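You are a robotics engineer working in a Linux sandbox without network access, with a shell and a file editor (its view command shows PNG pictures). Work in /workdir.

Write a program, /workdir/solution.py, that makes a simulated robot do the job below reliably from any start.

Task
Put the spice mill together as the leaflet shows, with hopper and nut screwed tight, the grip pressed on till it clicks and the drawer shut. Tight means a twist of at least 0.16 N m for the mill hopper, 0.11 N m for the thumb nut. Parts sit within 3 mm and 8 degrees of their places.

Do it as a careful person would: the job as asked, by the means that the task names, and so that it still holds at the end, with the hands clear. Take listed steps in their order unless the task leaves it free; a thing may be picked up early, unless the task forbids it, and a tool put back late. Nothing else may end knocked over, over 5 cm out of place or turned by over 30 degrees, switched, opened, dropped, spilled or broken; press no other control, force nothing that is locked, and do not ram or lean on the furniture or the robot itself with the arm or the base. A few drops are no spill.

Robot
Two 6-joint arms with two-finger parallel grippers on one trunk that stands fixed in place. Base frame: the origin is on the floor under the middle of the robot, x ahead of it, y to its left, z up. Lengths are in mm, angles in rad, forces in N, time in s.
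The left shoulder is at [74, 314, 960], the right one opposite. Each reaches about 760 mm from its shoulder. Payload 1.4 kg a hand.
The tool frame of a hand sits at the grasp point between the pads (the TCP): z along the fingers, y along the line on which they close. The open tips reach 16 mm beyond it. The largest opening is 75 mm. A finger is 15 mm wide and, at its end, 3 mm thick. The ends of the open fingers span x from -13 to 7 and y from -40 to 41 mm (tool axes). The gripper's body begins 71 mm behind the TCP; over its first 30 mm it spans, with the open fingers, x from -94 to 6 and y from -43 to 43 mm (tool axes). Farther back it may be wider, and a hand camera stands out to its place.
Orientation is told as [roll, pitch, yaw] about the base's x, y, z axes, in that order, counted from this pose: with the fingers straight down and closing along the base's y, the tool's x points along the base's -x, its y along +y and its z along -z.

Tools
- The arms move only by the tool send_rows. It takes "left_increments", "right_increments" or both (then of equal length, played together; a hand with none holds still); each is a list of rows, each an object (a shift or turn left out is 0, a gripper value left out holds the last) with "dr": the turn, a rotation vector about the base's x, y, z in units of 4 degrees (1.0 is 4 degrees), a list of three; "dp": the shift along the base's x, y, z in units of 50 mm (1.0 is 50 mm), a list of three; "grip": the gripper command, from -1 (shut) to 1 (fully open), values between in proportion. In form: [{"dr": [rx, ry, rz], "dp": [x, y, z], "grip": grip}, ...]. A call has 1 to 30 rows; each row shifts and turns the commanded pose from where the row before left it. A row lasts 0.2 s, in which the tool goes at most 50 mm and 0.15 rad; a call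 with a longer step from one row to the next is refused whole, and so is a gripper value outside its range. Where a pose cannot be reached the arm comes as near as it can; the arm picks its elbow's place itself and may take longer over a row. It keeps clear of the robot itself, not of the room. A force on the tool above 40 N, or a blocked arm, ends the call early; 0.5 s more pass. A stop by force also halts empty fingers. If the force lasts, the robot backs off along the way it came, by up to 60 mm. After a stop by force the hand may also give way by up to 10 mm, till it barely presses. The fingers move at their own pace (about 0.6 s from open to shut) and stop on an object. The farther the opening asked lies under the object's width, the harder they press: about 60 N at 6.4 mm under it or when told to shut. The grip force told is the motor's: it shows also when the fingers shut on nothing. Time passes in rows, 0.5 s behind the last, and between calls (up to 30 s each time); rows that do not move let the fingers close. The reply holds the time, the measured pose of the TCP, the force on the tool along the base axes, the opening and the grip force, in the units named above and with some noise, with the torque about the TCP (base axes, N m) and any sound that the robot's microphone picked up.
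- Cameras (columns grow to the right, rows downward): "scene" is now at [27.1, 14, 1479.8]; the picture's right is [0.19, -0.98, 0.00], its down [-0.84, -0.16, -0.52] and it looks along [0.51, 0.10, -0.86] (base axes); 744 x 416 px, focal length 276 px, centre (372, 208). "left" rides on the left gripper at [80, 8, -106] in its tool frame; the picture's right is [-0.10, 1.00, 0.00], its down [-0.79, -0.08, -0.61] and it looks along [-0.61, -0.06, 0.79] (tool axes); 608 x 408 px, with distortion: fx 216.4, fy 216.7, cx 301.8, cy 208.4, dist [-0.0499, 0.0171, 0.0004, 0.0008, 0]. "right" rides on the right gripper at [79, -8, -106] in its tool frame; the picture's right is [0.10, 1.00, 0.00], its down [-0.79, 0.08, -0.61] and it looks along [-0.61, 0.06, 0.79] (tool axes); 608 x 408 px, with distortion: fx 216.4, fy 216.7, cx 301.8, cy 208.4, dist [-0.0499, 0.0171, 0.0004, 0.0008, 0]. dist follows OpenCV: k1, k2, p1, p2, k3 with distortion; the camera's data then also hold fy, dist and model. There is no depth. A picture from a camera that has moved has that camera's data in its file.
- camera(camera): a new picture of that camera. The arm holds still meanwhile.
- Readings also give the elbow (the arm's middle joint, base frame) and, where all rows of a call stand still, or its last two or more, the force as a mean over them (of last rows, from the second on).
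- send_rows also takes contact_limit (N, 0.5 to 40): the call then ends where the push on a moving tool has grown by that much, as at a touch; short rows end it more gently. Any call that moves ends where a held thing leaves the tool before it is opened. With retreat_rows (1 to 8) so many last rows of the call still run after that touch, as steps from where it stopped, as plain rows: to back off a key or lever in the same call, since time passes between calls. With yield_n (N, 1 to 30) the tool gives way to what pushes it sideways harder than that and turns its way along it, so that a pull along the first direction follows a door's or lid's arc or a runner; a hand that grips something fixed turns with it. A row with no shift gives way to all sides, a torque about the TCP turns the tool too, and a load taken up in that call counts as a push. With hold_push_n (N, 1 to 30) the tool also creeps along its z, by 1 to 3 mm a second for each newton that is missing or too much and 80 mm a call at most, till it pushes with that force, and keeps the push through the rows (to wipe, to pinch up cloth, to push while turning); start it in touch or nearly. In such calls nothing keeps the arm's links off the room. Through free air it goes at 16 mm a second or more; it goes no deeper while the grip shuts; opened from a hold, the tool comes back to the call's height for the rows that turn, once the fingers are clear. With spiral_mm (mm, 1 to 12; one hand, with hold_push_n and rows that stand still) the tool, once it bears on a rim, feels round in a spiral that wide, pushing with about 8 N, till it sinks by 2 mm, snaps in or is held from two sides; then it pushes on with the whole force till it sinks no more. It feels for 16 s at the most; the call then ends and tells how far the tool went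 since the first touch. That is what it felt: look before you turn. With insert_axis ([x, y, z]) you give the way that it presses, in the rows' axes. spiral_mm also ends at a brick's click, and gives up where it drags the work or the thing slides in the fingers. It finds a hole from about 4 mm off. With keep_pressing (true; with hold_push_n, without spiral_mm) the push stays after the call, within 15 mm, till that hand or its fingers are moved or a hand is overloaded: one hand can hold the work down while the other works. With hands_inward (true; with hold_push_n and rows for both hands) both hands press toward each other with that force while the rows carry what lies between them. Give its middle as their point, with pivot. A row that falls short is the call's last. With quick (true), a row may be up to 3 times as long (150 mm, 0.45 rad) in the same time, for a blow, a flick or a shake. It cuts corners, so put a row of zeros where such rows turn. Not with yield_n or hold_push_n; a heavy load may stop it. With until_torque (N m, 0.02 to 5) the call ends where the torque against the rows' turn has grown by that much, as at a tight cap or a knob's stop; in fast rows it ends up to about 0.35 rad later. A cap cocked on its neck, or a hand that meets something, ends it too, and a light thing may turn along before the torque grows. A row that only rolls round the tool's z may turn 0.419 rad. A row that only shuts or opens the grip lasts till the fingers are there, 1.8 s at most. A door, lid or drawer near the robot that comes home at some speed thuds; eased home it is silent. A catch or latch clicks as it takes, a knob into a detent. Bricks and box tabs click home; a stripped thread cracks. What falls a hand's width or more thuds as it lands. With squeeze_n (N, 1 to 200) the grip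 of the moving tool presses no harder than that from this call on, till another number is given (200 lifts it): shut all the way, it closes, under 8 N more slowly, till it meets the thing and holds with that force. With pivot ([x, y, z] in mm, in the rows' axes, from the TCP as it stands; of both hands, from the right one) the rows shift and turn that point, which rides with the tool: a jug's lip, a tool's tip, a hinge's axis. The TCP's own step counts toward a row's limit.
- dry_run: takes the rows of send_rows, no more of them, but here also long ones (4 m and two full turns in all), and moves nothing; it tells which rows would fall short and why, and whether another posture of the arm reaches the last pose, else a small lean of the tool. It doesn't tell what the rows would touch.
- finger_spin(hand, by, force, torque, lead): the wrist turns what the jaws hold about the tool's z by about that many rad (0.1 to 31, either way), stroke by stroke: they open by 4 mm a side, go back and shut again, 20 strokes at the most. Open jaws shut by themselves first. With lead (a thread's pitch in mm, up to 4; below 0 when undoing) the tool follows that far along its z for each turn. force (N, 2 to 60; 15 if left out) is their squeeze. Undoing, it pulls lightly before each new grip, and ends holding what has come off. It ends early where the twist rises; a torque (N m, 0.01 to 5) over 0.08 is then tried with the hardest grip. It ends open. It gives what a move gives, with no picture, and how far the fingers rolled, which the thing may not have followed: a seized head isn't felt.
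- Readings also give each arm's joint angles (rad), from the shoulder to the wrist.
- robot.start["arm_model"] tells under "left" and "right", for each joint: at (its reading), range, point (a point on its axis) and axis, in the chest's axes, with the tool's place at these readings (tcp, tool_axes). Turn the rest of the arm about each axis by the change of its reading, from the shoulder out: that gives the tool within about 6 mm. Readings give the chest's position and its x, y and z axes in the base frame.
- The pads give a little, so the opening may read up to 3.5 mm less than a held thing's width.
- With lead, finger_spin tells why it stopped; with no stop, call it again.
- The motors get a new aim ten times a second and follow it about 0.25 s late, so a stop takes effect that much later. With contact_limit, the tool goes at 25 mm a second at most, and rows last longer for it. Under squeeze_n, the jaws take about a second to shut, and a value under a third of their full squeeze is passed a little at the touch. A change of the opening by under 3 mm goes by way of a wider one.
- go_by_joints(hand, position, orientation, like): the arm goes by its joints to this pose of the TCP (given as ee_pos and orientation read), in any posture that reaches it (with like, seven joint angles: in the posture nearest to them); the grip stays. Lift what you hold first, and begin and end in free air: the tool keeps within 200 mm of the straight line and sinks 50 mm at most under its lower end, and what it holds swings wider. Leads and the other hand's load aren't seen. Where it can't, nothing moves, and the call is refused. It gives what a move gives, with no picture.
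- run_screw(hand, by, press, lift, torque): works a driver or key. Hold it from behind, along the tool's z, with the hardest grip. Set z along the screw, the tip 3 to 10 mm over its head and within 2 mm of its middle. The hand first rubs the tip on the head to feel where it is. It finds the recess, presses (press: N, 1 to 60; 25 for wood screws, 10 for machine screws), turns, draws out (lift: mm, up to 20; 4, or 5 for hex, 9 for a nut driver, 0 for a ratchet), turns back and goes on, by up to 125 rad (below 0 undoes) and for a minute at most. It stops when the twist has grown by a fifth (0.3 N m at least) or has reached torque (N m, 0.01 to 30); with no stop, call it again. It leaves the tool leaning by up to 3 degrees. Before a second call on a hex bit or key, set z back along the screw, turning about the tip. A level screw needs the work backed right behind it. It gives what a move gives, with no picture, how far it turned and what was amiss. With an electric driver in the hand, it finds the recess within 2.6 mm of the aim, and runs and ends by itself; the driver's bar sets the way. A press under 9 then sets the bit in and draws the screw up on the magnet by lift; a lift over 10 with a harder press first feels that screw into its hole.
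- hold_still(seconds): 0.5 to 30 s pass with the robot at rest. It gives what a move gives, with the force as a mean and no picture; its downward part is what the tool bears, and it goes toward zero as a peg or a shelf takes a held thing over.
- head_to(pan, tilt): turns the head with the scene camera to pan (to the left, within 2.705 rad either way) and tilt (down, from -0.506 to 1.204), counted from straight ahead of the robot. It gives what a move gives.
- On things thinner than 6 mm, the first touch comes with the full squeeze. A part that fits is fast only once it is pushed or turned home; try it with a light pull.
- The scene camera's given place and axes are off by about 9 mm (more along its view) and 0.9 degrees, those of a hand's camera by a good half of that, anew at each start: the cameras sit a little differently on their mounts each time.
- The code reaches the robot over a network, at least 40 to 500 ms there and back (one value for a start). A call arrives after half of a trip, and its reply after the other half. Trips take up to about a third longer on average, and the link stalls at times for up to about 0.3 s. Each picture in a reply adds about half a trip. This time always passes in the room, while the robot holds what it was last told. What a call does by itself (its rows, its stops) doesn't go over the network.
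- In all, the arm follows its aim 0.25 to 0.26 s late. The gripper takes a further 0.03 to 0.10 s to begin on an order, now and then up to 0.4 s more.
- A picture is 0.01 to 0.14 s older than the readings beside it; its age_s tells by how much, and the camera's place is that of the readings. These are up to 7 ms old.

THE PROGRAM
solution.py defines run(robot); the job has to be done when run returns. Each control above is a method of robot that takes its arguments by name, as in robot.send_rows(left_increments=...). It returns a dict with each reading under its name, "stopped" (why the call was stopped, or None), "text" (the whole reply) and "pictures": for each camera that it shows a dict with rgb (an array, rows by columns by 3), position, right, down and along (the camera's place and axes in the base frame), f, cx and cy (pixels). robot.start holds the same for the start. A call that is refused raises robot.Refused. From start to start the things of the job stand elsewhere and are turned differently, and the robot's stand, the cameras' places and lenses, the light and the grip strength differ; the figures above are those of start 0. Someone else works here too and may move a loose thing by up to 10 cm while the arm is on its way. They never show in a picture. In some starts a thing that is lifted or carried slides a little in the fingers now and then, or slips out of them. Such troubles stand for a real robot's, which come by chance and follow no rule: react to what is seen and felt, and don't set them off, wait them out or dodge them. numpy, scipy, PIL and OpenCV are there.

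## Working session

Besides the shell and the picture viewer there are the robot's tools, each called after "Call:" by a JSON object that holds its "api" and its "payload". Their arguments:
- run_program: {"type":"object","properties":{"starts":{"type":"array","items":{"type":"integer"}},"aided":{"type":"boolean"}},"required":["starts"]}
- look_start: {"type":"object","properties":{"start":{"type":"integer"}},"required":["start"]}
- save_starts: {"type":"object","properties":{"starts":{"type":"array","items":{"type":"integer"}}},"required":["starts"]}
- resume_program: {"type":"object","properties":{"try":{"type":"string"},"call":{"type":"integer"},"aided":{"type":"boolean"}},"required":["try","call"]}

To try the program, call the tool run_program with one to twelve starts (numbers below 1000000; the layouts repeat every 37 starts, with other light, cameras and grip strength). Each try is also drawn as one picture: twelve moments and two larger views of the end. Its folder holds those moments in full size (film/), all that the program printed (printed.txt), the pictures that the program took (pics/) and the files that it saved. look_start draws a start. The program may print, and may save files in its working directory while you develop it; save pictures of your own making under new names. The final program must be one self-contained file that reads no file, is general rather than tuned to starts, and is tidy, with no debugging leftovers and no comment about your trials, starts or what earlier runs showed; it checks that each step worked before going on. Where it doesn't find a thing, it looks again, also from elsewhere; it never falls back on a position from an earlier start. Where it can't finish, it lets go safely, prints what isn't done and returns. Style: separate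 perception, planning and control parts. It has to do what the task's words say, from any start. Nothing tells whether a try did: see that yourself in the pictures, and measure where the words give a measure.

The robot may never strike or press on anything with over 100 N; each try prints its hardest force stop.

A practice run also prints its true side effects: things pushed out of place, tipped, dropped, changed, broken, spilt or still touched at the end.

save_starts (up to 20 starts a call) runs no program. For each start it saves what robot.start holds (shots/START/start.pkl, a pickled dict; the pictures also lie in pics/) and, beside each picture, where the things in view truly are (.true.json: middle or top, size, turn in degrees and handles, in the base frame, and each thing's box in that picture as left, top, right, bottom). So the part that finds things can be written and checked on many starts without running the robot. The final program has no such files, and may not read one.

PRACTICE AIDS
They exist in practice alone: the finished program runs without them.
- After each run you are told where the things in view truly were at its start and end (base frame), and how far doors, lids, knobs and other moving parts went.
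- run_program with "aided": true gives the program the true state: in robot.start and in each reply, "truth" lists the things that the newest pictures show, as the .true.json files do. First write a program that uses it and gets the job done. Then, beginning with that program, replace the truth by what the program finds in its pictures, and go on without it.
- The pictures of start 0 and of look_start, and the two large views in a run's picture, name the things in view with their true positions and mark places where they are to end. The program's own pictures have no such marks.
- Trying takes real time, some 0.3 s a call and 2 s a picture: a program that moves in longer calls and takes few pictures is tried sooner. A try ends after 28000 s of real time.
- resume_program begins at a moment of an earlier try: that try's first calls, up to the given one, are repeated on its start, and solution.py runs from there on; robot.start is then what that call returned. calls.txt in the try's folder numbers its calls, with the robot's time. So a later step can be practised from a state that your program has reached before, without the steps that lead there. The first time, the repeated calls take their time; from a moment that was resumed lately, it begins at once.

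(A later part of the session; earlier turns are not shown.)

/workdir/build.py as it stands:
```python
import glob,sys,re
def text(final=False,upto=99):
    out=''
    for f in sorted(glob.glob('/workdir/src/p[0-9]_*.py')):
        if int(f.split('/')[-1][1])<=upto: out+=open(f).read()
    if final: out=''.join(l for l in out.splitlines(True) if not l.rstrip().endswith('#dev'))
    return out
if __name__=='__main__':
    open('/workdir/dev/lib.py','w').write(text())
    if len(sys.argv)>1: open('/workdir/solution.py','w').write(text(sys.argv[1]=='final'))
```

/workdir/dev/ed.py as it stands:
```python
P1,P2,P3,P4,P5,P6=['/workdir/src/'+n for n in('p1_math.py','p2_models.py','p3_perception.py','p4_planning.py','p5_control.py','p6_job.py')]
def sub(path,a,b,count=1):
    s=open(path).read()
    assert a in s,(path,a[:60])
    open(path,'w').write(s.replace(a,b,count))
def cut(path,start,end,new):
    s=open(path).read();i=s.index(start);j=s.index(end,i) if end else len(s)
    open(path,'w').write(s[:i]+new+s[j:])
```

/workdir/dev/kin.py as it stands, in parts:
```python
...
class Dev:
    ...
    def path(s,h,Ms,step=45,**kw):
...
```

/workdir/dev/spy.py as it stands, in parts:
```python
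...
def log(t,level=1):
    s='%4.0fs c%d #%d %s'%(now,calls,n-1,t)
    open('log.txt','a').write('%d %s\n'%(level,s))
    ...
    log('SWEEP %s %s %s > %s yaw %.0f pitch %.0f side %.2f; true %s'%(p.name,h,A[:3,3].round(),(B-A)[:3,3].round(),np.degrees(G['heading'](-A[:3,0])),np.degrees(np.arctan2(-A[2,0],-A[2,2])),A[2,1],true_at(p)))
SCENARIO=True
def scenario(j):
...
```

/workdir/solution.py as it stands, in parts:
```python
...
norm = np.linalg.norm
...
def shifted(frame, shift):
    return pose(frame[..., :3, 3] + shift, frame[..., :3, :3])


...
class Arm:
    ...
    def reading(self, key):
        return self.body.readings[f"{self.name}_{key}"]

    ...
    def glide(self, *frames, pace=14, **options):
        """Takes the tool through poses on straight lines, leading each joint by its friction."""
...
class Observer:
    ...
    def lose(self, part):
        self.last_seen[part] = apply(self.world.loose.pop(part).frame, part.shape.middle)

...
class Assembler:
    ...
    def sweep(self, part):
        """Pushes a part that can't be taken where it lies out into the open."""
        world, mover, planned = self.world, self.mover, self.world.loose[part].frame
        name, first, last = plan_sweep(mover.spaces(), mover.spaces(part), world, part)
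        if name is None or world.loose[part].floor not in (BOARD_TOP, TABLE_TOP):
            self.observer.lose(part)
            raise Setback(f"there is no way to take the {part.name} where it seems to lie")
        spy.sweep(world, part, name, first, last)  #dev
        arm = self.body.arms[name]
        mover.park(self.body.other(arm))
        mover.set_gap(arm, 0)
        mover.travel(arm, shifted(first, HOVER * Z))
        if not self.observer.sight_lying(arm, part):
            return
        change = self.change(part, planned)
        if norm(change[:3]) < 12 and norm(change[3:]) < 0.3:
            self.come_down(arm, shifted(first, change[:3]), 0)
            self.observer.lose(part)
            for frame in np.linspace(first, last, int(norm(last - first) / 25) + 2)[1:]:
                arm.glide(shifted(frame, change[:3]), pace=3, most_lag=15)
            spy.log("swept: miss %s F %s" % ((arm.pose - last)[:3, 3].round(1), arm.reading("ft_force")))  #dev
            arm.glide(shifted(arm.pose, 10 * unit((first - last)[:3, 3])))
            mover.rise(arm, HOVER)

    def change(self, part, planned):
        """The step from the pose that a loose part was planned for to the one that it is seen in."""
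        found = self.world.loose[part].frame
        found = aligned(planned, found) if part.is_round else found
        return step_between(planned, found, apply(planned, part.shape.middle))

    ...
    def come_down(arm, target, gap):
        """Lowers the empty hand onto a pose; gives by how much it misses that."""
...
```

```bash
cd /workdir && grep -v '^[23]' runs/043_start411/log.txt | cut -c3-170 | grep -E "MOVE|STOP|SETBACK|lower|VERIFY|ABORT"; echo; grep -v '^[23]' runs/043_start1040/log.txt | cut -c3-170 | grep -E "MOVE|STOP|SETBACK|lower|VERIFY|ABORT"
```

```text
  96s c45 #16 MOVE drawer right ASIDE hold (0, 10, 26) pitch 30>30 gap 74 cost 3.5 to [ 335. -143.  752.]
 155s c59 #19 MOVE drawer left mount hold (0, 10, 26) pitch 30>30 gap 74 cost 0.2 to [323.  40. 763.]
 213s c90 #24 MOVE ring burr left mount hold (0, 0, 20) pitch 30>30 gap 60 cost 0.5 to [476.  29. 828.]
 232s c100 #28 MOVE ring burr left mount hold (0, 0, 20) pitch 30>30 gap 60 cost 0.5 to [476.  29. 828.]
 254s c113 #30   lower (0, 0): 1.4 F [-2.3, 1.9, 4.7]
 257s c116 #31 VERIFY ring burr 0.48 off [ 0.8  1.2 -0.2] tilt 0.5 |true foot 76.0 (seat 76.3) tilt 0
 262s c118 #32 MOVE spindle left mount hold (0, 0, 70) pitch 30>30 gap 28 cost 0.1 to [476.  29. 820.]
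 290s c138 #34   lower (0, 0): 0.0 F [-0.5, -0.6, 4.0]
 294s c141 #35 VERIFY spindle 0.48 off [0.3 1.2 0.5] tilt 0.5 |true foot 68.0 (seat 68.3) tilt 0
 299s c143 #36 MOVE hopper left mount hold (0, 0, 38) pitch 45>45 gap 75 cost 2.2 to [476.  29. 829.]
 329s c160 #38   lower (0, 0): 8.8 F [-1.6, 1.9, 3.0]
 334s c164 #39   lower (0, 0): 8.2 F [-6.3, 3.3, 7.1]
 425s c187 #40   stroke 1.96 h -2.7 M -0.07 STOP
 429s c191 #40   stroke 1.98 h -2.7 M -0.10 STOP
 447s c205 #41 MOVE cover right mount hold (0, 0, 18) pitch 30>30 gap 39 cost 0.3 to [476.  29. 874.]
 477s c223 #43   lower (0, 0): -0.6 F [1.6, -0.6, 1.8]
 481s c226 #44 VERIFY cover 0.74 off [-0.3  0.9  0.1] tilt 0.7 |true foot 122.0 (seat 122.5) tilt 0
 487s c229 #45 MOVE collar left mount hold (0, 0, 8) pitch 30>30 gap 47 cost 0.1 to [476.  29. 895.]
 513s c245 #47   lower (0, 0): -0.5 F [0.2, -0.2, 0.9]
 517s c248 #48 VERIFY collar 0.61 off [-0.9 -0.3  0. ] tilt 2.0 |true foot 143.0 (seat 143.3) tilt 0
 523s c251 #49 MOVE crank right mount hold (24, 0, 8) pitch 45>45 gap 29 cost 2.6 to [476.  29. 908.]
 549s c266 #51   lower (0, 0): 11.5 F [-2.7, -3.6, 4.0]
 562s c273 #52 VERIFY crank 0.35 off [ 2.5 -0.3 11.1] tilt 3.8 |true foot 149.0 (seat 156.3) tilt 6
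 569s c276 #53 MOVE thumb nut right ASIDE hold (0, 0, 10) pitch 30>30 gap 41 cost 5.3 to [ 380. -172.  752.]
 597s c293 #56 MOVE thumb nut left mount hold (0, 0, 10) pitch 30>30 gap 41 cost 2.0 to [476.  29. 922.]
 625s c310 #58   lower (0, 0): 5.9 F [1.4, -1.2, 3.8]
 761s c362 #60 ABORT time

 106s c45 #16 MOVE drawer right ASIDE hold (0, 10, 26) pitch 30>30 gap 74 cost 3.8 to [ 328. -140.  752.]
 168s c59 #19 MOVE drawer left mount hold (0, 10, 26) pitch 30>30 gap 74 cost 0.4 to [319.  42. 763.]
 238s c95 #24 MOVE ring burr left mount hold (0, 0, 20) pitch 30>30 gap 60 cost 0.5 to [472.  30. 828.]
 252s c102 #25 SETBACK the ring burr slipped out of the fingers
 268s c111 #28 MOVE ring burr left mount hold (0, 0, 20) pitch 30>30 gap 60 cost 0.5 to [472.  30. 828.]
 292s c124 #30   lower (0, 0): 3.1 F [1.7, -1.0, 3.6]
 297s c128 #32 VERIFY ring burr 0.57 off [ 0.6  0.9 -0.2] tilt 0.2 |true foot 76.0 (seat 76.3) tilt 0
 302s c130 #33 MOVE spindle left mount hold (0, 0, 70) pitch 30>30 gap 28 cost 0.1 to [472.  30. 820.]
 330s c146 #35   lower (0, 0): -0.1 F [-1.2, 0.5, 3.9]
 334s c149 #36 VERIFY spindle 0.50 off [0.4 1.1 0.2] tilt 0.6 |true foot 68.0 (seat 68.3) tilt 0
 339s c151 #37 MOVE hopper left mount hold (0, 0, 38) pitch 45>45 gap 75 cost 2.2 to [472.  30. 829.]
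 374s c169 #39   lower (0, 0): 12.3 F [-3.5, 1.4, 3.9]
 381s c175 #40   lower (0, 0): 10.4 F [-0.7, 0.5, 2.7]
 388s c180 #41   lower (-2.2, 0): 7.1 F [-0.8, 1.2, 4.8]
 487s c202 #41   stroke 1.96 h -2.7 M -0.12 STOP
 509s c217 #42 MOVE cover right mount hold (0, 0, 18) pitch 30>30 gap 39 cost 0.3 to [472.  30. 874.]
 545s c237 #44   lower (0, 0): -0.9 F [0.7, 0.5, 1.5]
 549s c240 #45 VERIFY cover 0.76 off [-0.6  0.8  0. ] tilt 1.6 |true foot 122.0 (seat 122.5) tilt 0
 554s c242 #46 MOVE collar left mount hold (0, 0, 8) pitch 30>30 gap 47 cost 0.1 to [472.  30. 895.]
 573s c252 #47 STOP stopped in row 9 (left hand): the held thing left the tool; the commanded pose is now the measured one heard None
 573s c252 #47 SETBACK the collar slipped out of the fingers
 591s c261 #50 MOVE collar left mount hold (0, 0, 8) pitch 30>30 gap 47 cost 0.1 to [472.  30. 895.]
 620s c278 #52   lower (0, 0): -1.0 F [0.3, -0.5, 2.9]
 624s c281 #53 VERIFY collar 0.71 off [ 0.2 -0.2  0.4] tilt 1.3 |true foot 143.0 (seat 143.3) tilt 0
 630s c284 #54 MOVE crank right mount hold (24, 0, 8) pitch 45>45 gap 29 cost 2.6 to [472.  30. 908.]
 661s c299 #56   lower (0, 0): 25.0 F [3.5, 0.8, 3.2]
 669s c304 #57   lower (0, 0): 12.4 F [-0.1, -1.9, 6.6]
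 683s c311 #58 VERIFY crank 0.38 off [ 1.8 -2.6 11.6] tilt 1.1 |true foot 149.0 (seat 156.3) tilt 5
 692s c314 #59 MOVE thumb nut right ASIDE hold (0, 0, 10) pitch 30>30 gap 41 cost 5.3 to [ 373. -170.  752.]
 726s c331 #62 MOVE thumb nut left mount hold (0, 0, 10) pitch 30>30 gap 41 cost 2.0 to [472.  30. 922.]
 760s c349 #64   lower (0, 0): 6.6 F [4.3, -1.7, 2.8]
 762s c351 #65 ABORT time
```

```bash
cd /workdir && python3 - <<'E'
import sys; sys.path.insert(0,'dev')
from ed import *
sub(P6,'''        if norm(change[:3]) < 12 and norm(change[3:]) < 0.3:
            self.come_down(arm, shifted(first, change[:3]), 0)
            self.observer.lose(part)
            for frame in np.linspace(first, last, int(norm(last - first) / 25) + 2)[1:]:
                arm.glide(shifted(frame, change[:3]), pace=3, most_lag=15)
            spy.log("swept: miss %s F %s" % ((arm.pose - last)[:3, 3].round(1), arm.reading("ft_force")))  #dev
''','''        if norm(change[:3]) < 12 and norm(change[3:]) < 0.3:
            first, last = (shifted(frame, change[:3] * [1, 1, 0]) for frame in (first, last))
            self.come_down(arm, first, 0)
            self.observer.lose(part)
            for frame in np.linspace(first, last, int(norm(last - first) / 25) + 2)[1:]:
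                arm.glide(frame, pace=3, most_lag=15)
            spy.log("swept: miss %s F %s" % ((arm.pose - last)[:3, 3].round(1), arm.reading("ft_force")))  #dev
''')
E
sed -i 's/^SCENARIO=True/SCENARIO=False/' dev/spy.py
python3 build.py final && python3 dev/names.py | grep -v "unused local"; grep -c -E "spy|#dev" solution.py; python3 -c "import solution; print('ok')"; cp solution.py /tmp/final_044.py; rm -rf /tmp/src_bak12; cp -r src /tmp/src_bak12; diff /tmp/final_042.py solution.py
```

```text
stored, never read set()
lines 2901 longest 120
0
ok
443a444,445
> # Halfway between the fingertips and the camera, which are the lowest parts of a leaning hand.
> UNDER_HAND = np.array([47, 0, -47])
1515a1518,1561
> def slides(spaces, world, part, frame):
>     """Shifts by which a part is free to slide without leaving the board, and how awkward it is to take
>     it after each."""
>     points, middle = apply(frame, part.shape.skin(8)), apply(frame, part.shape.middle)
>     obstacles = world.things(part) + [(STAND, np.eye(4)), (SLAB, world.board)]
>     grasps, outermost = grasps_of(part, 9), max(board_edge(world.board, middle)[0] + 5, -10)
>     for angle, length in itertools.product(TURNS[::2], (30, 60, 100)):
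>         shift = length * level(angle)
>         path = points + np.linspace(0, 1, length // 10 + 1)[:, None, None] * shift
>         gaps = np.array([shape.distance(apply(inv(place), path.reshape(-1, 3)), 10).reshape(len(path), -1).min(1)
>                          for shape, place in obstacles])
>         if (gaps > np.minimum(gaps[:, :1] - 1, 4)).all() and board_edge(world.board, middle + shift)[0] < outermost:
>             ends = variants(part, canonical(part, shifted(frame, shift)))
>             cost = min(pick_costs(space, grasps, ends, (0, 15, HOVER), 0.75).min() for space in spaces.values())
>             if cost < np.inf:
>                 yield shift, cost
> 
> 
> def plan_sweep(spaces, without_part, world, part):
>     """The arm that best pushes a part into the open with the flat of its shut fingers, and the tool's
>     first and last pose for that."""
>     frame, best = on_floor(part, world.loose[part]), (np.inf, None, None, None)
>     points, middle = apply(frame, part.shape.skin(8)), apply(frame, part.shape.middle)
>     floor = BOARD_TOP if min(board_edge(world.board, point)[0] for point in points) < 0 else TABLE_TOP
>     back, side, skew, pitch, roll = np.array(list(itertools.product(
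>         (7, 13, 25), (-SIDE, SIDE), (-0.6, -0.3, 0, 0.3, 0.6), TURNS[11:16], (-0.6, -0.3, 0, 0.3, 0.6)))).T
>     for shift, onward in slides(without_part, world, part, frame):
>         way = unit(shift)
>         touch = np.r_[middle[:2], floor + 5] + ((points - middle) @ way).min() * way
>         firsts = tool(touch - back[:, None] * way, heading(way) + side + skew, pitch, roll) @ pose([-2, 0, -16])
>         lasts = shifted(firsts, shift + (back[:, None] - 4) * way)
>         for arm in spaces:
>             costs = spaces[arm].costs(firsts, 0)
>             checks = [(spaces[arm], shifted(firsts, height * Z)) for height in (HOVER, 20)]
>             checks += [(without_part[arm], frames) for frames in np.linspace(lasts, firsts, 4, False)]
>             for space, frames in checks:
>                 free = np.isfinite(costs)
>                 costs[free] = np.maximum(costs[free], space.costs(frames[free], 0))
>             costs += onward + 2 * abs(skew) + 2 * abs(roll) + back / 30 + norm(shift) / 100
>             index = costs.argmin()
>             best = min(best, (costs[index], arm, firsts[index], lasts[index]), key=lambda option: option[0])
>     return best[1:]
> 
> 
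2360a2407,2409
>             if move is None:
>                 self.sweep(part)
>                 continue
2387c2436,2437
<         """The next move toward mounting a part, which may be to set another one aside."""
---
>         """The next move toward mounting a part, which may be to set another one aside; None if there
>         is no way to take it."""
2389,2390d2438
<         in_lane = [other for other, fit in world.loose.items() if part is drawer
<                    and other not in (drawer, spindle) and world.in_lane(other.shape, fit.frame)]
2397,2409c2445,2496
<         here = pose(apply(world.loose[part].frame, part.shape.middle))
<         ranges = {other: norm(apply(inv(here) @ fit.frame, other.shape.middle)) for other, fit in world.loose.items()}
<         neighbours = [other for other in sorted(ranges, key=ranges.get)
<                       if other not in (part, spindle) and ranges[other] < 130]
<         for moved in in_lane + [part] + neighbours:
<             for spare in (9.0, 4.5):
<                 lift = self.lift_for(moved, world.loose[moved].frame)
<                 move = (plan_move(spaces, world, part, lift, goals, spare=spare) if moved is part else
<                         plan_move(mover.spaces(moved), world, moved, lift, avoid=[(AROUND, here)], spare=spare))
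<                 if move:
<                     return move
<         self.observer.lose(part)
<         raise Setback(f"there is no way to take the {part.name} where it seems to lie")
---
>         others = {other: apply(fit.frame, other.shape.middle) for other, fit in world.loose.items()
>                   if other not in (part, spindle)}
>         in_lane = [other for other in others if part is drawer and world.in_lane(other.shape, world.loose[other].frame)]
>         here = apply(world.loose[part].frame, part.shape.middle)
>         move = self.first_move(in_lane, here) or self.first_move([part], here, goals)
>         if move:
>             return move
>         unhindered = self.first_move([part], here, goals, *others)
>         if unhindered:
>             here = apply(unhindered.start @ unhindered.grasp.frame, UNDER_HAND)
>         neighbours = [other for other in others if norm(others[other] - here) < 130]
>         return self.first_move(sorted(neighbours, key=lambda other: norm(others[other] - here)), here)
> 
>     def first_move(self, parts, place, goals=None, *ignored):
>         """A move for the first of these parts that has one: toward the mill if the arms' room there is
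>         given as `goals`, or else aside and clear of a place."""
>         world = self.world
>         for part, spare in itertools.product(parts, (9.0, 4.5)):
>             lift, avoid = self.lift_for(part, world.loose[part].frame), () if goals else [(AROUND, pose(place))]
>             move = plan_move(self.mover.spaces(part, *ignored), world, part, lift, goals, avoid, spare)
>             if move:
>                 return move
>         return None
> 
>     def sweep(self, part):
>         """Pushes a part that can't be taken where it lies out into the open."""
>         world, mover, planned = self.world, self.mover, self.world.loose[part].frame
>         name, first, last = plan_sweep(mover.spaces(), mover.spaces(part), world, part)
>         if name is None or world.loose[part].floor not in (BOARD_TOP, TABLE_TOP):
>             self.observer.lose(part)
>             raise Setback(f"there is no way to take the {part.name} where it seems to lie")
>         arm = self.body.arms[name]
>         mover.park(self.body.other(arm))
>         mover.set_gap(arm, 0)
>         mover.travel(arm, shifted(first, HOVER * Z))
>         if not self.observer.sight_lying(arm, part):
>             return
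>         change = self.change(part, planned)
>         if norm(change[:3]) < 12 and norm(change[3:]) < 0.3:
>             first, last = (shifted(frame, change[:3] * [1, 1, 0]) for frame in (first, last))
>             self.come_down(arm, first, 0)
>             self.observer.lose(part)
>             for frame in np.linspace(first, last, int(norm(last - first) / 25) + 2)[1:]:
>                 arm.glide(frame, pace=3, most_lag=15)
>             arm.glide(shifted(arm.pose, 10 * unit((first - last)[:3, 3])))
>             mover.rise(arm, HOVER)
> 
>     def change(self, part, planned):
>         """The step from the pose that a loose part was planned for to the one that it is seen in."""
>         found = self.world.loose[part].frame
>         found = aligned(planned, found) if part.is_round else found
>         return step_between(planned, found, apply(planned, part.shape.middle))
2413c2500
<         world, part, grasp = self.world, move.part, move.grasp
---
>         part, grasp = move.part, move.grasp
2419,2421c2506,2507
<         found = world.loose[part].frame
<         found = aligned(move.start, found) if part.is_round else found
<         change = step_between(move.start, found, apply(found, part.shape.middle))
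---
>         change = self.change(part, move.start)
>         found = stepped(move.start, change, apply(move.start, part.shape.middle))
2467c2553
<         arm.glide(shifted(target, -3 * Z), pace=5)
---
>         arm.glide(shifted(target, -3 * Z), pace=4)
2650c2736
<             arm.glide(shifted(seat, (height - 6 * (height == bottom)) * Z) @ arm.grasp, pace=6)
---
>             arm.glide(shifted(seat, (height - 6 * (height == bottom)) * Z) @ arm.grasp, pace=4)
```

Call:
{"api": "run_program", "payload": {"starts": [1044,1045,1046,1047,1048,1049,1050,1051,1052,1053,1054,1055], "aided": false}}

```text
start 1044: the program ran to its end; ended at 984 s after 493 calls; force stops 0; side effects: none; picture: runs/044_start1044/film.png
truly, at the start (base frame, mm): spice mill case middle [505.0, -4.0, 796.0], turned -90.0 degrees; spice drawer middle [576.0, -238.0, 774.0], turned 2.0 degrees; ring burr middle [337.0, 34.0, 764.0], turned 152.0 degrees; burr spindle middle [550.0, 156.0, 814.0], turned -90.0 degrees; hopper cover middle [534.0, 252.0, 762.0], turned 145.0 degrees; thrust collar middle [452.0, 135.0, 757.0], turned 90.0 degrees; mill crank middle [455.0, -361.0, 754.0], turned 44.0 degrees; mill hopper middle [451.0, 296.0, 777.0], turned -70.0 degrees; thumb nut middle [406.0, -109.0, 762.0], turned 122.0 degrees; crank grip middle [363.0, -136.0, 771.0], turned -124.0 degrees; pastry board middle [460.0, -4.0, 753.0], turned -90.0 degrees
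truly, at the end (base frame, mm): spice mill case middle [505.0, -5.0, 796.0], turned -90.0 degrees; spice drawer middle [487.0, -4.0, 786.0], turned -90.0 degrees; hopper cover middle [510.0, -5.0, 885.0], turned 115.0 degrees; thrust collar middle [510.0, -5.0, 901.0], turned 72.0 degrees; mill crank middle [510.0, -41.0, 922.0], turned -91.0 degrees; mill hopper middle [510.0, -5.0, 854.0], turned -95.0 degrees; thumb nut middle [510.0, -6.0, 933.0], turned 26.0 degrees; crank grip middle [509.0, -77.0, 937.0], turned -95.0 degrees
The spice mill is put together.

start 1045: the program ran to its end; ended at 857 s after 419 calls; force stops 0; side effects: none; picture: runs/044_start1045/film.png
truly, at the start (base frame, mm): spice mill case middle [365.0, -126.0, 796.0], turned 42.0 degrees; spice drawer middle [474.0, -322.0, 774.0], turned 61.0 degrees; ring burr middle [423.0, 328.0, 760.0], turned 81.0 degrees; burr spindle middle [479.0, 156.0, 814.0], turned -90.0 degrees; hopper cover middle [501.0, 235.0, 762.0], turned 54.0 degrees; thrust collar middle [359.0, 177.0, 757.0], turned -147.0 degrees; mill crank middle [339.0, -362.0, 761.0], turned 92.0 degrees; mill hopper middle [299.0, 50.0, 777.0], turned -77.0 degrees; thumb nut middle [261.0, -214.0, 762.0], turned -96.0 degrees; crank grip middle [497.0, -185.0, 771.0], turned -121.0 degrees; pastry board middle [389.0, -4.0, 753.0], turned -90.0 degrees; mill leaflet middle [695.0, -20.0, 873.0], turned -90.0 degrees
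truly, at the end (base frame, mm): spice mill case middle [365.0, -126.0, 796.0], turned 42.0 degrees; spice drawer middle [377.0, -140.0, 786.0], turned 41.0 degrees; hopper cover middle [362.0, -122.0, 885.0], turned 16.0 degrees; thrust collar middle [362.0, -121.0, 901.0], turned -172.0 degrees; mill crank middle [389.0, -98.0, 921.0], turned 41.0 degrees; mill hopper middle [361.0, -122.0, 854.0], turned -105.0 degrees; thumb nut middle [363.0, -121.0, 933.0], turned 68.0 degrees; crank grip middle [415.0, -75.0, 937.0], turned -116.0 degrees
The spice mill is put together.

start 1046: the program ran to its end; ended at 1111 s after 508 calls; force stops 0; side effects: none; picture: runs/044_start1046/film.png
truly, at the start (base frame, mm): spice mill case middle [469.0, -40.0, 796.0], turned -90.0 degrees; spice drawer middle [426.0, -224.0, 774.0], turned -113.0 degrees; ring burr middle [465.0, 217.0, 764.0], turned 14.0 degrees; burr spindle middle [514.0, 120.0, 814.0], turned -90.0 degrees; hopper cover middle [340.0, 78.0, 762.0], turned 177.0 degrees; thrust collar middle [399.0, 330.0, 746.0], turned -91.0 degrees; mill crank middle [538.0, -302.0, 766.0], turned 153.0 degrees; mill hopper middle [342.0, 248.0, 777.0], turned -132.0 degrees; thumb nut middle [403.0, -310.0, 762.0], turned 29.0 degrees; crank grip middle [396.0, -392.0, 752.0], turned -146.0 degrees; pastry board middle [424.0, -40.0, 753.0], turned -90.0 degrees
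truly, at the end (base frame, mm): spice mill case middle [470.0, -40.0, 796.0], turned -90.0 degrees; spice drawer middle [452.0, -39.0, 786.0], turned -90.0 degrees; hopper cover middle [475.0, -40.0, 885.0], turned 159.0 degrees; thrust collar middle [475.0, -41.0, 901.0], turned -140.0 degrees; mill crank middle [475.0, -76.0, 921.0], turned -89.0 degrees; mill hopper middle [475.0, -40.0, 854.0], turned -170.0 degrees; thumb nut middle [475.0, -42.0, 933.0], turned -44.0 degrees; crank grip middle [476.0, -112.0, 936.0], turned 79.0 degrees
The spice mill is put together.

start 1047: the program ran to its end; ended at 929 s after 489 calls; force stops 0; side effects: none; picture: runs/044_start1047/film.png
truly, at the start (base frame, mm): spice mill case middle [417.0, 16.0, 796.0], turned 61.0 degrees; spice drawer middle [540.0, -194.0, 773.0], turned 148.0 degrees; ring burr middle [530.0, 363.0, 764.0], turned -113.0 degrees; burr spindle middle [548.0, 294.0, 814.0], turned -90.0 degrees; hopper cover middle [428.0, 240.0, 762.0], turned 163.0 degrees; thrust collar middle [360.0, 127.0, 757.0], turned 149.0 degrees; mill crank middle [625.0, -98.0, 766.0], turned -67.0 degrees; mill hopper middle [403.0, 449.0, 777.0], turned 138.0 degrees; thumb nut middle [401.0, -149.0, 762.0], turned 22.0 degrees; crank grip middle [318.0, -120.0, 771.0], turned 150.0 degrees; pastry board middle [458.0, 134.0, 753.0], turned -90.0 degrees
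truly, at the end (base frame, mm): spice mill case middle [417.0, 16.0, 796.0], turned 61.0 degrees; spice drawer middle [432.0, 7.0, 786.0], turned 61.0 degrees; burr spindle middle [413.0, 19.0, 877.0], turned -127.0 degrees; hopper cover middle [413.0, 20.0, 885.0], turned 134.0 degrees; thrust collar middle [413.0, 20.0, 901.0], turned 156.0 degrees; mill crank middle [430.0, 51.0, 921.0], turned 61.0 degrees; mill hopper middle [413.0, 19.0, 854.0], turned 65.0 degrees; thumb nut middle [414.0, 21.0, 933.0], turned -56.0 degrees; crank grip middle [448.0, 82.0, 936.0], turned 113.0 degrees
The spice mill is put together.

start 1048: the program ran to its end; ended at 1035 s after 497 calls; force stops 0; side effects: none; picture: runs/044_start1048/film.png
truly, at the start (base frame, mm): spice mill case middle [469.0, 31.0, 796.0], turned -90.0 degrees; spice drawer middle [335.0, -100.0, 774.0], turned 71.0 degrees; ring burr middle [416.0, 243.0, 764.0], turned -170.0 degrees; burr spindle middle [514.0, 191.0, 814.0], turned -90.0 degrees; hopper cover middle [463.0, 375.0, 756.0], turned -87.0 degrees; thrust collar middle [314.0, 157.0, 757.0], turned -109.0 degrees; mill crank middle [393.0, -314.0, 761.0], turned 56.0 degrees; mill hopper middle [344.0, 338.0, 777.0], turned -158.0 degrees; thumb nut middle [288.0, -176.0, 762.0], turned -23.0 degrees; crank grip middle [497.0, -274.0, 771.0], turned 150.0 degrees; pastry board middle [424.0, 31.0, 753.0], turned -90.0 degrees
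truly, at the end (base frame, mm): spice mill case middle [470.0, 31.0, 796.0], turned -90.0 degrees; spice drawer middle [452.0, 31.0, 786.0], turned -91.0 degrees; hopper cover middle [475.0, 30.0, 885.0], turned 154.0 degrees; thrust collar middle [475.0, 30.0, 901.0], turned -99.0 degrees; mill crank middle [475.0, -6.0, 921.0], turned -90.0 degrees; mill hopper middle [475.0, 31.0, 854.0], turned 125.0 degrees; thumb nut middle [475.0, 29.0, 933.0], turned -99.0 degrees; crank grip middle [475.0, -41.0, 936.0], turned -148.0 degrees
The spice mill is put together.

start 1049: the program ran to its end; ended at 999 s after 421 calls; force stops 0; side effects: none; picture: runs/044_start1049/film.png
truly, at the start (base frame, mm): spice mill case middle [469.0, 31.0, 796.0], turned -90.0 degrees; spice drawer middle [333.0, -90.0, 774.0], turned -77.0 degrees; ring burr middle [457.0, 233.0, 764.0], turned -117.0 degrees; burr spindle middle [514.0, 191.0, 814.0], turned -90.0 degrees; hopper cover middle [367.0, 203.0, 762.0], turned -85.0 degrees; thrust collar middle [320.0, 313.0, 757.0], turned 155.0 degrees; mill crank middle [535.0, -211.0, 766.0], turned -113.0 degrees; mill hopper middle [420.0, 314.0, 777.0], turned -167.0 degrees; thumb nut middle [493.0, -129.0, 762.0], turned -92.0 degrees; crank grip middle [404.0, -273.0, 771.0], turned -76.0 degrees; pastry board middle [424.0, 31.0, 753.0], turned -90.0 degrees
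truly, at the end (base frame, mm): spice mill case middle [470.0, 31.0, 796.0], turned -90.0 degrees; spice drawer middle [452.0, 31.0, 786.0], turned -91.0 degrees; burr spindle middle [475.0, 30.0, 877.0], turned -98.0 degrees; hopper cover middle [475.0, 30.0, 885.0], turned -85.0 degrees; thrust collar middle [475.0, 30.0, 901.0], turned 86.0 degrees; mill crank middle [475.0, -6.0, 921.0], turned -90.0 degrees; mill hopper middle [475.0, 31.0, 854.0], turned 162.0 degrees; thumb nut middle [475.0, 29.0, 933.0], turned 135.0 degrees; crank grip middle [475.0, -41.0, 937.0], turned 3.0 degrees
The spice mill is put together.

start 1050: the program ran to its end; ended at 990 s after 456 calls; force stops 0; side effects: none; picture: runs/044_start1050/film.png
truly, at the start (base frame, mm): spice mill case middle [505.0, -4.0, 796.0], turned -90.0 degrees; spice drawer middle [357.0, -110.0, 774.0], turned 150.0 degrees; ring burr middle [329.0, 282.0, 764.0], turned 43.0 degrees; burr spindle middle [550.0, 156.0, 814.0], turned -90.0 degrees; hopper cover middle [476.0, 192.0, 762.0], turned -30.0 degrees; thrust collar middle [396.0, 330.0, 754.0], turned 179.0 degrees; mill crank middle [598.0, -264.0, 766.0], turned -116.0 degrees; mill hopper middle [530.0, 284.0, 777.0], turned -58.0 degrees; thumb nut middle [444.0, -223.0, 762.0], turned -49.0 degrees; crank grip middle [372.0, -413.0, 753.0], turned -154.0 degrees; pastry board middle [460.0, -4.0, 753.0], turned -90.0 degrees
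truly, at the end (base frame, mm): spice mill case middle [505.0, -4.0, 796.0], turned -90.0 degrees; spice drawer middle [488.0, -4.0, 786.0], turned -90.0 degrees; hopper cover middle [510.0, -6.0, 885.0], turned -51.0 degrees; thrust collar middle [510.0, -6.0, 901.0], turned -52.0 degrees; mill crank middle [510.0, -41.0, 921.0], turned -90.0 degrees; mill hopper middle [510.0, -4.0, 854.0], turned -74.0 degrees; thumb nut middle [510.0, -7.0, 933.0], turned -153.0 degrees; crank grip middle [510.0, -77.0, 936.0], turned -130.0 degrees
The spice mill is put together.

start 1051: the program ran to its end; ended at 965 s after 511 calls; force stops 0; side effects: none; picture: runs/044_start1051/film.png
truly, at the start (base frame, mm): spice mill case middle [505.0, 66.0, 796.0], turned -90.0 degrees; spice drawer middle [384.0, -74.0, 774.0], turned 47.0 degrees; ring burr middle [454.0, 253.0, 764.0], turned -77.0 degrees; burr spindle middle [550.0, 226.0, 814.0], turned -90.0 degrees; hopper cover middle [398.0, 190.0, 762.0], turned 23.0 degrees; thrust collar middle [319.0, 145.0, 757.0], turned 78.0 degrees; mill crank middle [550.0, -192.0, 766.0], turned 29.0 degrees; mill hopper middle [339.0, 307.0, 777.0], turned -142.0 degrees; thumb nut middle [528.0, -272.0, 750.0], turned 138.0 degrees; crank grip middle [395.0, -349.0, 752.0], turned -67.0 degrees; pastry board middle [460.0, 66.0, 753.0], turned -90.0 degrees
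truly, at the end (base frame, mm): spice mill case middle [505.0, 66.0, 796.0], turned -90.0 degrees; spice drawer middle [488.0, 66.0, 786.0], turned -90.0 degrees; hopper cover middle [510.0, 65.0, 885.0], turned 10.0 degrees; thrust collar middle [510.0, 65.0, 901.0], turned 111.0 degrees; mill crank middle [510.0, 29.0, 921.0], turned -90.0 degrees; mill hopper middle [510.0, 66.0, 854.0], turned -125.0 degrees; thumb nut middle [510.0, 63.0, 933.0], turned -9.0 degrees; crank grip middle [510.0, -7.0, 936.0], turned -92.0 degrees
The spice mill is put together.

start 1052: the program ran to its end; ended at 993 s after 487 calls; force stops 0; side effects: none; picture: runs/044_start1052/film.png
truly, at the start (base frame, mm): spice mill case middle [474.0, 98.0, 796.0], turned -90.0 degrees; spice drawer middle [344.0, -52.0, 774.0], turned -90.0 degrees; ring burr middle [333.0, 428.0, 760.0], turned -83.0 degrees; burr spindle middle [519.0, 258.0, 814.0], turned -90.0 degrees; hopper cover middle [455.0, 309.0, 762.0], turned -66.0 degrees; thrust collar middle [373.0, 353.0, 757.0], turned 177.0 degrees; mill crank middle [346.0, 173.0, 766.0], turned 45.0 degrees; mill hopper middle [436.0, 436.0, 772.0], turned -151.0 degrees; thumb nut middle [497.0, -206.0, 762.0], turned 0.0 degrees; crank grip middle [460.0, -247.0, 759.0], turned 57.0 degrees; pastry board middle [429.0, 98.0, 753.0], turned -90.0 degrees
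truly, at the end (base frame, mm): spice mill case middle [475.0, 98.0, 796.0], turned -90.0 degrees; spice drawer middle [457.0, 97.0, 786.0], turned -90.0 degrees; burr spindle middle [480.0, 97.0, 877.0], turned 172.0 degrees; hopper cover middle [480.0, 97.0, 885.0], turned -98.0 degrees; thrust collar middle [479.0, 96.0, 901.0], turned 133.0 degrees; mill crank middle [480.0, 61.0, 921.0], turned -89.0 degrees; mill hopper middle [480.0, 97.0, 854.0], turned 92.0 degrees; thumb nut middle [480.0, 95.0, 933.0], turned -80.0 degrees; crank grip middle [480.0, 25.0, 936.0], turned 58.0 degrees
Trying again: the thumb nut slipped out of the fingers.
The spice mill is put together.

start 1053: the program ran to its end; ended at 1170 s after 510 calls; force stops 0; side effects: none; picture: runs/044_start1053/film.png
truly, at the start (base frame, mm): spice mill case middle [438.0, 207.0, 796.0], turned -90.0 degrees; spice drawer middle [316.0, 59.0, 774.0], turned -173.0 degrees; ring burr middle [522.0, 475.0, 764.0], turned 151.0 degrees; burr spindle middle [483.0, 367.0, 814.0], turned -90.0 degrees; hopper cover middle [276.0, 446.0, 762.0], turned -92.0 degrees; thrust collar middle [261.0, 139.0, 757.0], turned 38.0 degrees; mill crank middle [527.0, 26.0, 766.0], turned 125.0 degrees; mill hopper middle [390.0, 520.0, 777.0], turned -135.0 degrees; thumb nut middle [458.0, -149.0, 750.0], turned 5.0 degrees; crank grip middle [292.0, 256.0, 771.0], turned -63.0 degrees; pastry board middle [393.0, 207.0, 753.0], turned -90.0 degrees; mill leaflet middle [703.0, 227.0, 873.0], turned -89.0 degrees
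truly, at the end (base frame, mm): spice mill case middle [439.0, 207.0, 796.0], turned -91.0 degrees; spice drawer middle [421.0, 207.0, 786.0], turned -91.0 degrees; hopper cover middle [444.0, 206.0, 885.0], turned 171.0 degrees; thrust collar middle [444.0, 206.0, 901.0], turned 99.0 degrees; mill crank middle [444.0, 171.0, 921.0], turned -90.0 degrees; mill hopper middle [444.0, 207.0, 854.0], turned 176.0 degrees; thumb nut middle [444.0, 205.0, 933.0], turned -81.0 degrees; crank grip middle [444.0, 135.0, 936.0], turned -87.0 degrees; pastry board middle [393.0, 207.0, 753.0], turned -90.0 degrees
Trying again: the fingers shut to 3.8 mm on the thumb nut.
The spice mill is put together.

start 1054: the program ran to its end; ended at 1078 s after 474 calls; force stops 0; side effects: none; picture: runs/044_start1054/film.png
truly, at the start (base frame, mm): spice mill case middle [469.0, 31.0, 796.0], turned -90.0 degrees; spice drawer middle [363.0, -120.0, 774.0], turned -45.0 degrees; ring burr middle [361.0, 373.0, 758.0], turned 57.0 degrees; burr spindle middle [514.0, 191.0, 814.0], turned -90.0 degrees; hopper cover middle [326.0, 138.0, 762.0], turned 110.0 degrees; thrust collar middle [281.0, 320.0, 757.0], turned 8.0 degrees; mill crank middle [521.0, -168.0, 766.0], turned 84.0 degrees; mill hopper middle [556.0, 344.0, 777.0], turned -178.0 degrees; thumb nut middle [363.0, -252.0, 762.0], turned -90.0 degrees; crank grip middle [402.0, -321.0, 759.0], turned -40.0 degrees; pastry board middle [424.0, 31.0, 753.0], turned -90.0 degrees
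truly, at the end (base frame, mm): spice mill case middle [470.0, 31.0, 796.0], turned -90.0 degrees; spice drawer middle [452.0, 31.0, 786.0], turned -91.0 degrees; burr spindle middle [475.0, 30.0, 877.0], turned -98.0 degrees; hopper cover middle [475.0, 31.0, 885.0], turned 105.0 degrees; thrust collar middle [475.0, 30.0, 901.0], turned -93.0 degrees; mill crank middle [475.0, -5.0, 921.0], turned -90.0 degrees; mill hopper middle [475.0, 31.0, 854.0], turned 139.0 degrees; thumb nut middle [475.0, 29.0, 933.0], turned 153.0 degrees; crank grip middle [475.0, -41.0, 936.0], turned 66.0 degrees
The spice mill is put together.

start 1055: the program ran to its end; ended at 962 s after 413 calls; force stops 0; side effects: none; picture: runs/044_start1055/film.png
truly, at the start (base frame, mm): spice mill case middle [399.0, 173.0, 796.0], turned -90.0 degrees; spice drawer middle [248.0, 32.0, 774.0], turned 48.0 degrees; ring burr middle [275.0, 486.0, 764.0], turned 117.0 degrees; burr spindle middle [444.0, 333.0, 814.0], turned -90.0 degrees; hopper cover middle [375.0, 513.0, 757.0], turned -63.0 degrees; thrust collar middle [238.0, 258.0, 757.0], turned -122.0 degrees; mill crank middle [396.0, -17.0, 766.0], turned 123.0 degrees; mill hopper middle [278.0, 319.0, 777.0], turned 77.0 degrees; thumb nut middle [298.0, -103.0, 762.0], turned 31.0 degrees; crank grip middle [221.0, 193.0, 771.0], turned 54.0 degrees; pastry board middle [354.0, 173.0, 753.0], turned -90.0 degrees
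truly, at the end (base frame, mm): spice mill case middle [399.0, 173.0, 796.0], turned -90.0 degrees; spice drawer middle [381.0, 173.0, 786.0], turned -90.0 degrees; hopper cover middle [403.0, 172.0, 885.0], turned -170.0 degrees; thrust collar middle [403.0, 171.0, 901.0], turned -170.0 degrees; mill crank middle [403.0, 136.0, 921.0], turned -90.0 degrees; mill hopper middle [404.0, 173.0, 854.0], turned -13.0 degrees; thumb nut middle [403.0, 170.0, 933.0], turned -9.0 degrees; crank grip middle [403.0, 100.0, 936.0], turned -84.0 degrees; pastry board middle [354.0, 173.0, 753.0], turned -90.0 degrees
The spice mill is put together.
```

View /workdir/runs/044_start1053/film.png

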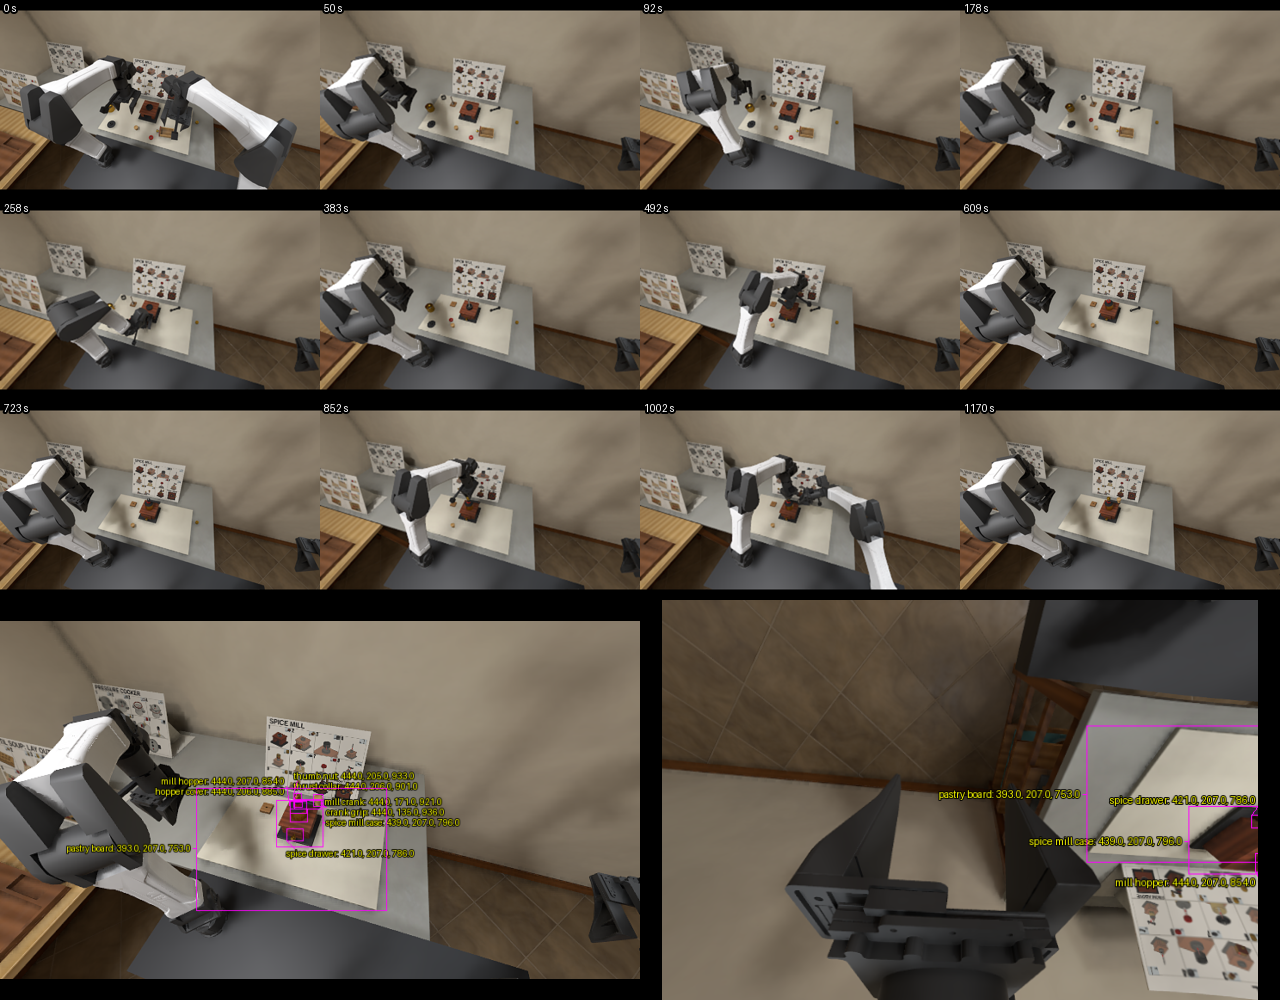

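View /workdir/runs/044_start1052/film.png

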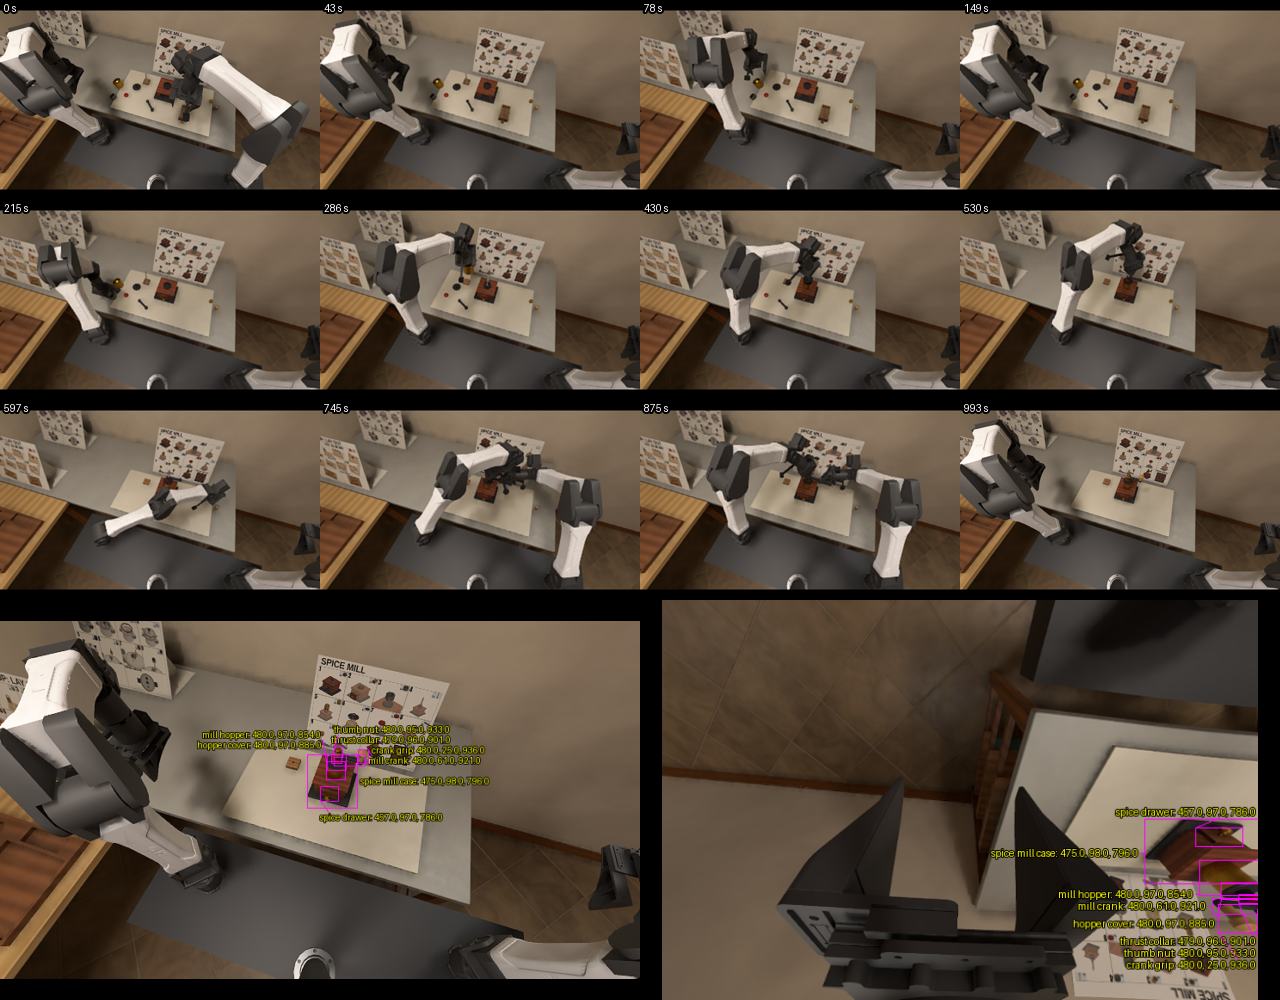

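```bash
cd /workdir; ls runs/044_start1053; head -5 runs/044_start1053/calls.txt | cut -c1-250; for s in 1044 1045 1046 1047 1048 1049 1050 1051 1052 1053 1054 1055; do echo $s $(grep -c -i click runs/044_start$s/calls.txt) $(grep -c -i thud runs/044_start$s/calls.txt) $(grep -c -i crack runs/044_start$s/calls.txt); done
```

```text
calls.txt
film
film.png
pics
printed.txt
solution.py
1 3.2 s send_rows
2 8.7 s send_rows
3 9.2 s camera
4 16.1 s send_rows
5 16.6 s camera
1044 0 0 0
1045 0 0 0
1046 0 0 0
1047 0 0 0
1048 0 0 0
1049 0 0 0
1050 0 0 0
1051 0 0 0
1052 0 0 0
1053 0 0 0
1054 0 0 0
1055 0 0 0
```

```bash
cd /workdir && cat dev/mon.py; ls runs/044_start1053/pics | grep png | tail -32 | tr '\n' ' '; echo; ls runs/044_start1052/pics | grep png | tail -32 | tr '\n' ' '; grep -n camera runs/044_start1053/calls.txt | tail -30 | tr '\n' ';'
```

```text
import sys,glob,cv2,numpy as np
run,a,b,cols,size=sys.argv[1],int(sys.argv[2]),int(sys.argv[3]),int(sys.argv[4]),int(sys.argv[5])
fs=[f for f in sorted(glob.glob(f'/workdir/runs/{run}/pics/*.png'))]
ims=[]
for f in fs:
    n=f.split('/')[-1]
    if a<=int(n.split('_')[0])<=b and ('scene' not in n or len(sys.argv)>6):
        im=cv2.resize(cv2.imread(f),(size,size*2//3),interpolation=cv2.INTER_AREA);cv2.putText(im,n[:-4],(3,13),0,0.45,(0,255,255),1);ims.append(im)
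while len(ims)%cols: ims.append(np.zeros_like(ims[0]))
cv2.imwrite('/workdir/v/a.png',np.vstack([np.hstack(ims[i:i+cols]) for i in range(0,len(ims),cols)]))
297_scene.png 300_left.png 310_left.png 316_left.png 320_scene.png 324_left.png 332_left.png 340_scene.png 344_left.png 354_left.png 366_left.png 370_scene.png 374_left.png 383_left.png 386_left.png 390_left.png 394_right.png 413_scene.png 416_left.png 418_left.png 420_left.png 424_left.png 433_left.png 438_left.png 441_right.png 528_scene.png 531_left.png 540_left.png 542_left.png 547_left.png 549_left.png 555_right.png 
232_left.png 241_left.png 248_left.png 252_scene.png 255_left.png 265_left.png 272_left.png 276_scene.png 279_left.png 288_left.png 300_left.png 305_scene.png 309_left.png 324_scene.png 327_right.png 329_right.png 334_left.png 344_left.png 347_left.png 351_left.png 355_left.png 361_left.png 364_right.png 489_scene.png 492_right.png 500_right.png 507_right.png 514_right.png 521_right.png 526_right.png 529_right.png 535_right.png 273:273 593.2 s camera;278:278 601.6 s camera;282:282 609.3 s camera;286:286 621.9 s camera;294:294 636.8 s camera;301:301 650.9 s camera;305:305 661.7 s camera;315:315 681.1 s camera;326:326 714.4 s camera;330:330 722.8 s camera;334:334 733.6 s camera;343:343 750.7 s camera;346:346 754.9 s camera;350:350 760.5 s camera;353:353 768.5 s camera;371:371 807.5 s camera;374:374 814.7 s camera;376:376 821.1 s camera;378:378 823.2 s camera;382:382 831.8 s camera;391:391 846.9 s camera;395:395 852.1 s camera;398:398 860.2 s camera;481:481 1106.7 s camera;484:484 1113.6 s camera;493:493 1129.9 s camera;495:495 1133.4 s camera;500:500 1141.6 s camera;502:502 1144.8 s camera;508:508 1161.5 s camera;
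```

```bash
cd /workdir/dev && python3 mon.py 044_start1053 370 441 4 400 scene; cp ../v/a.png ../v/b.png; python3 mon.py 044_start1052 305 364 4 400 scene
```

```text
(no output)
```

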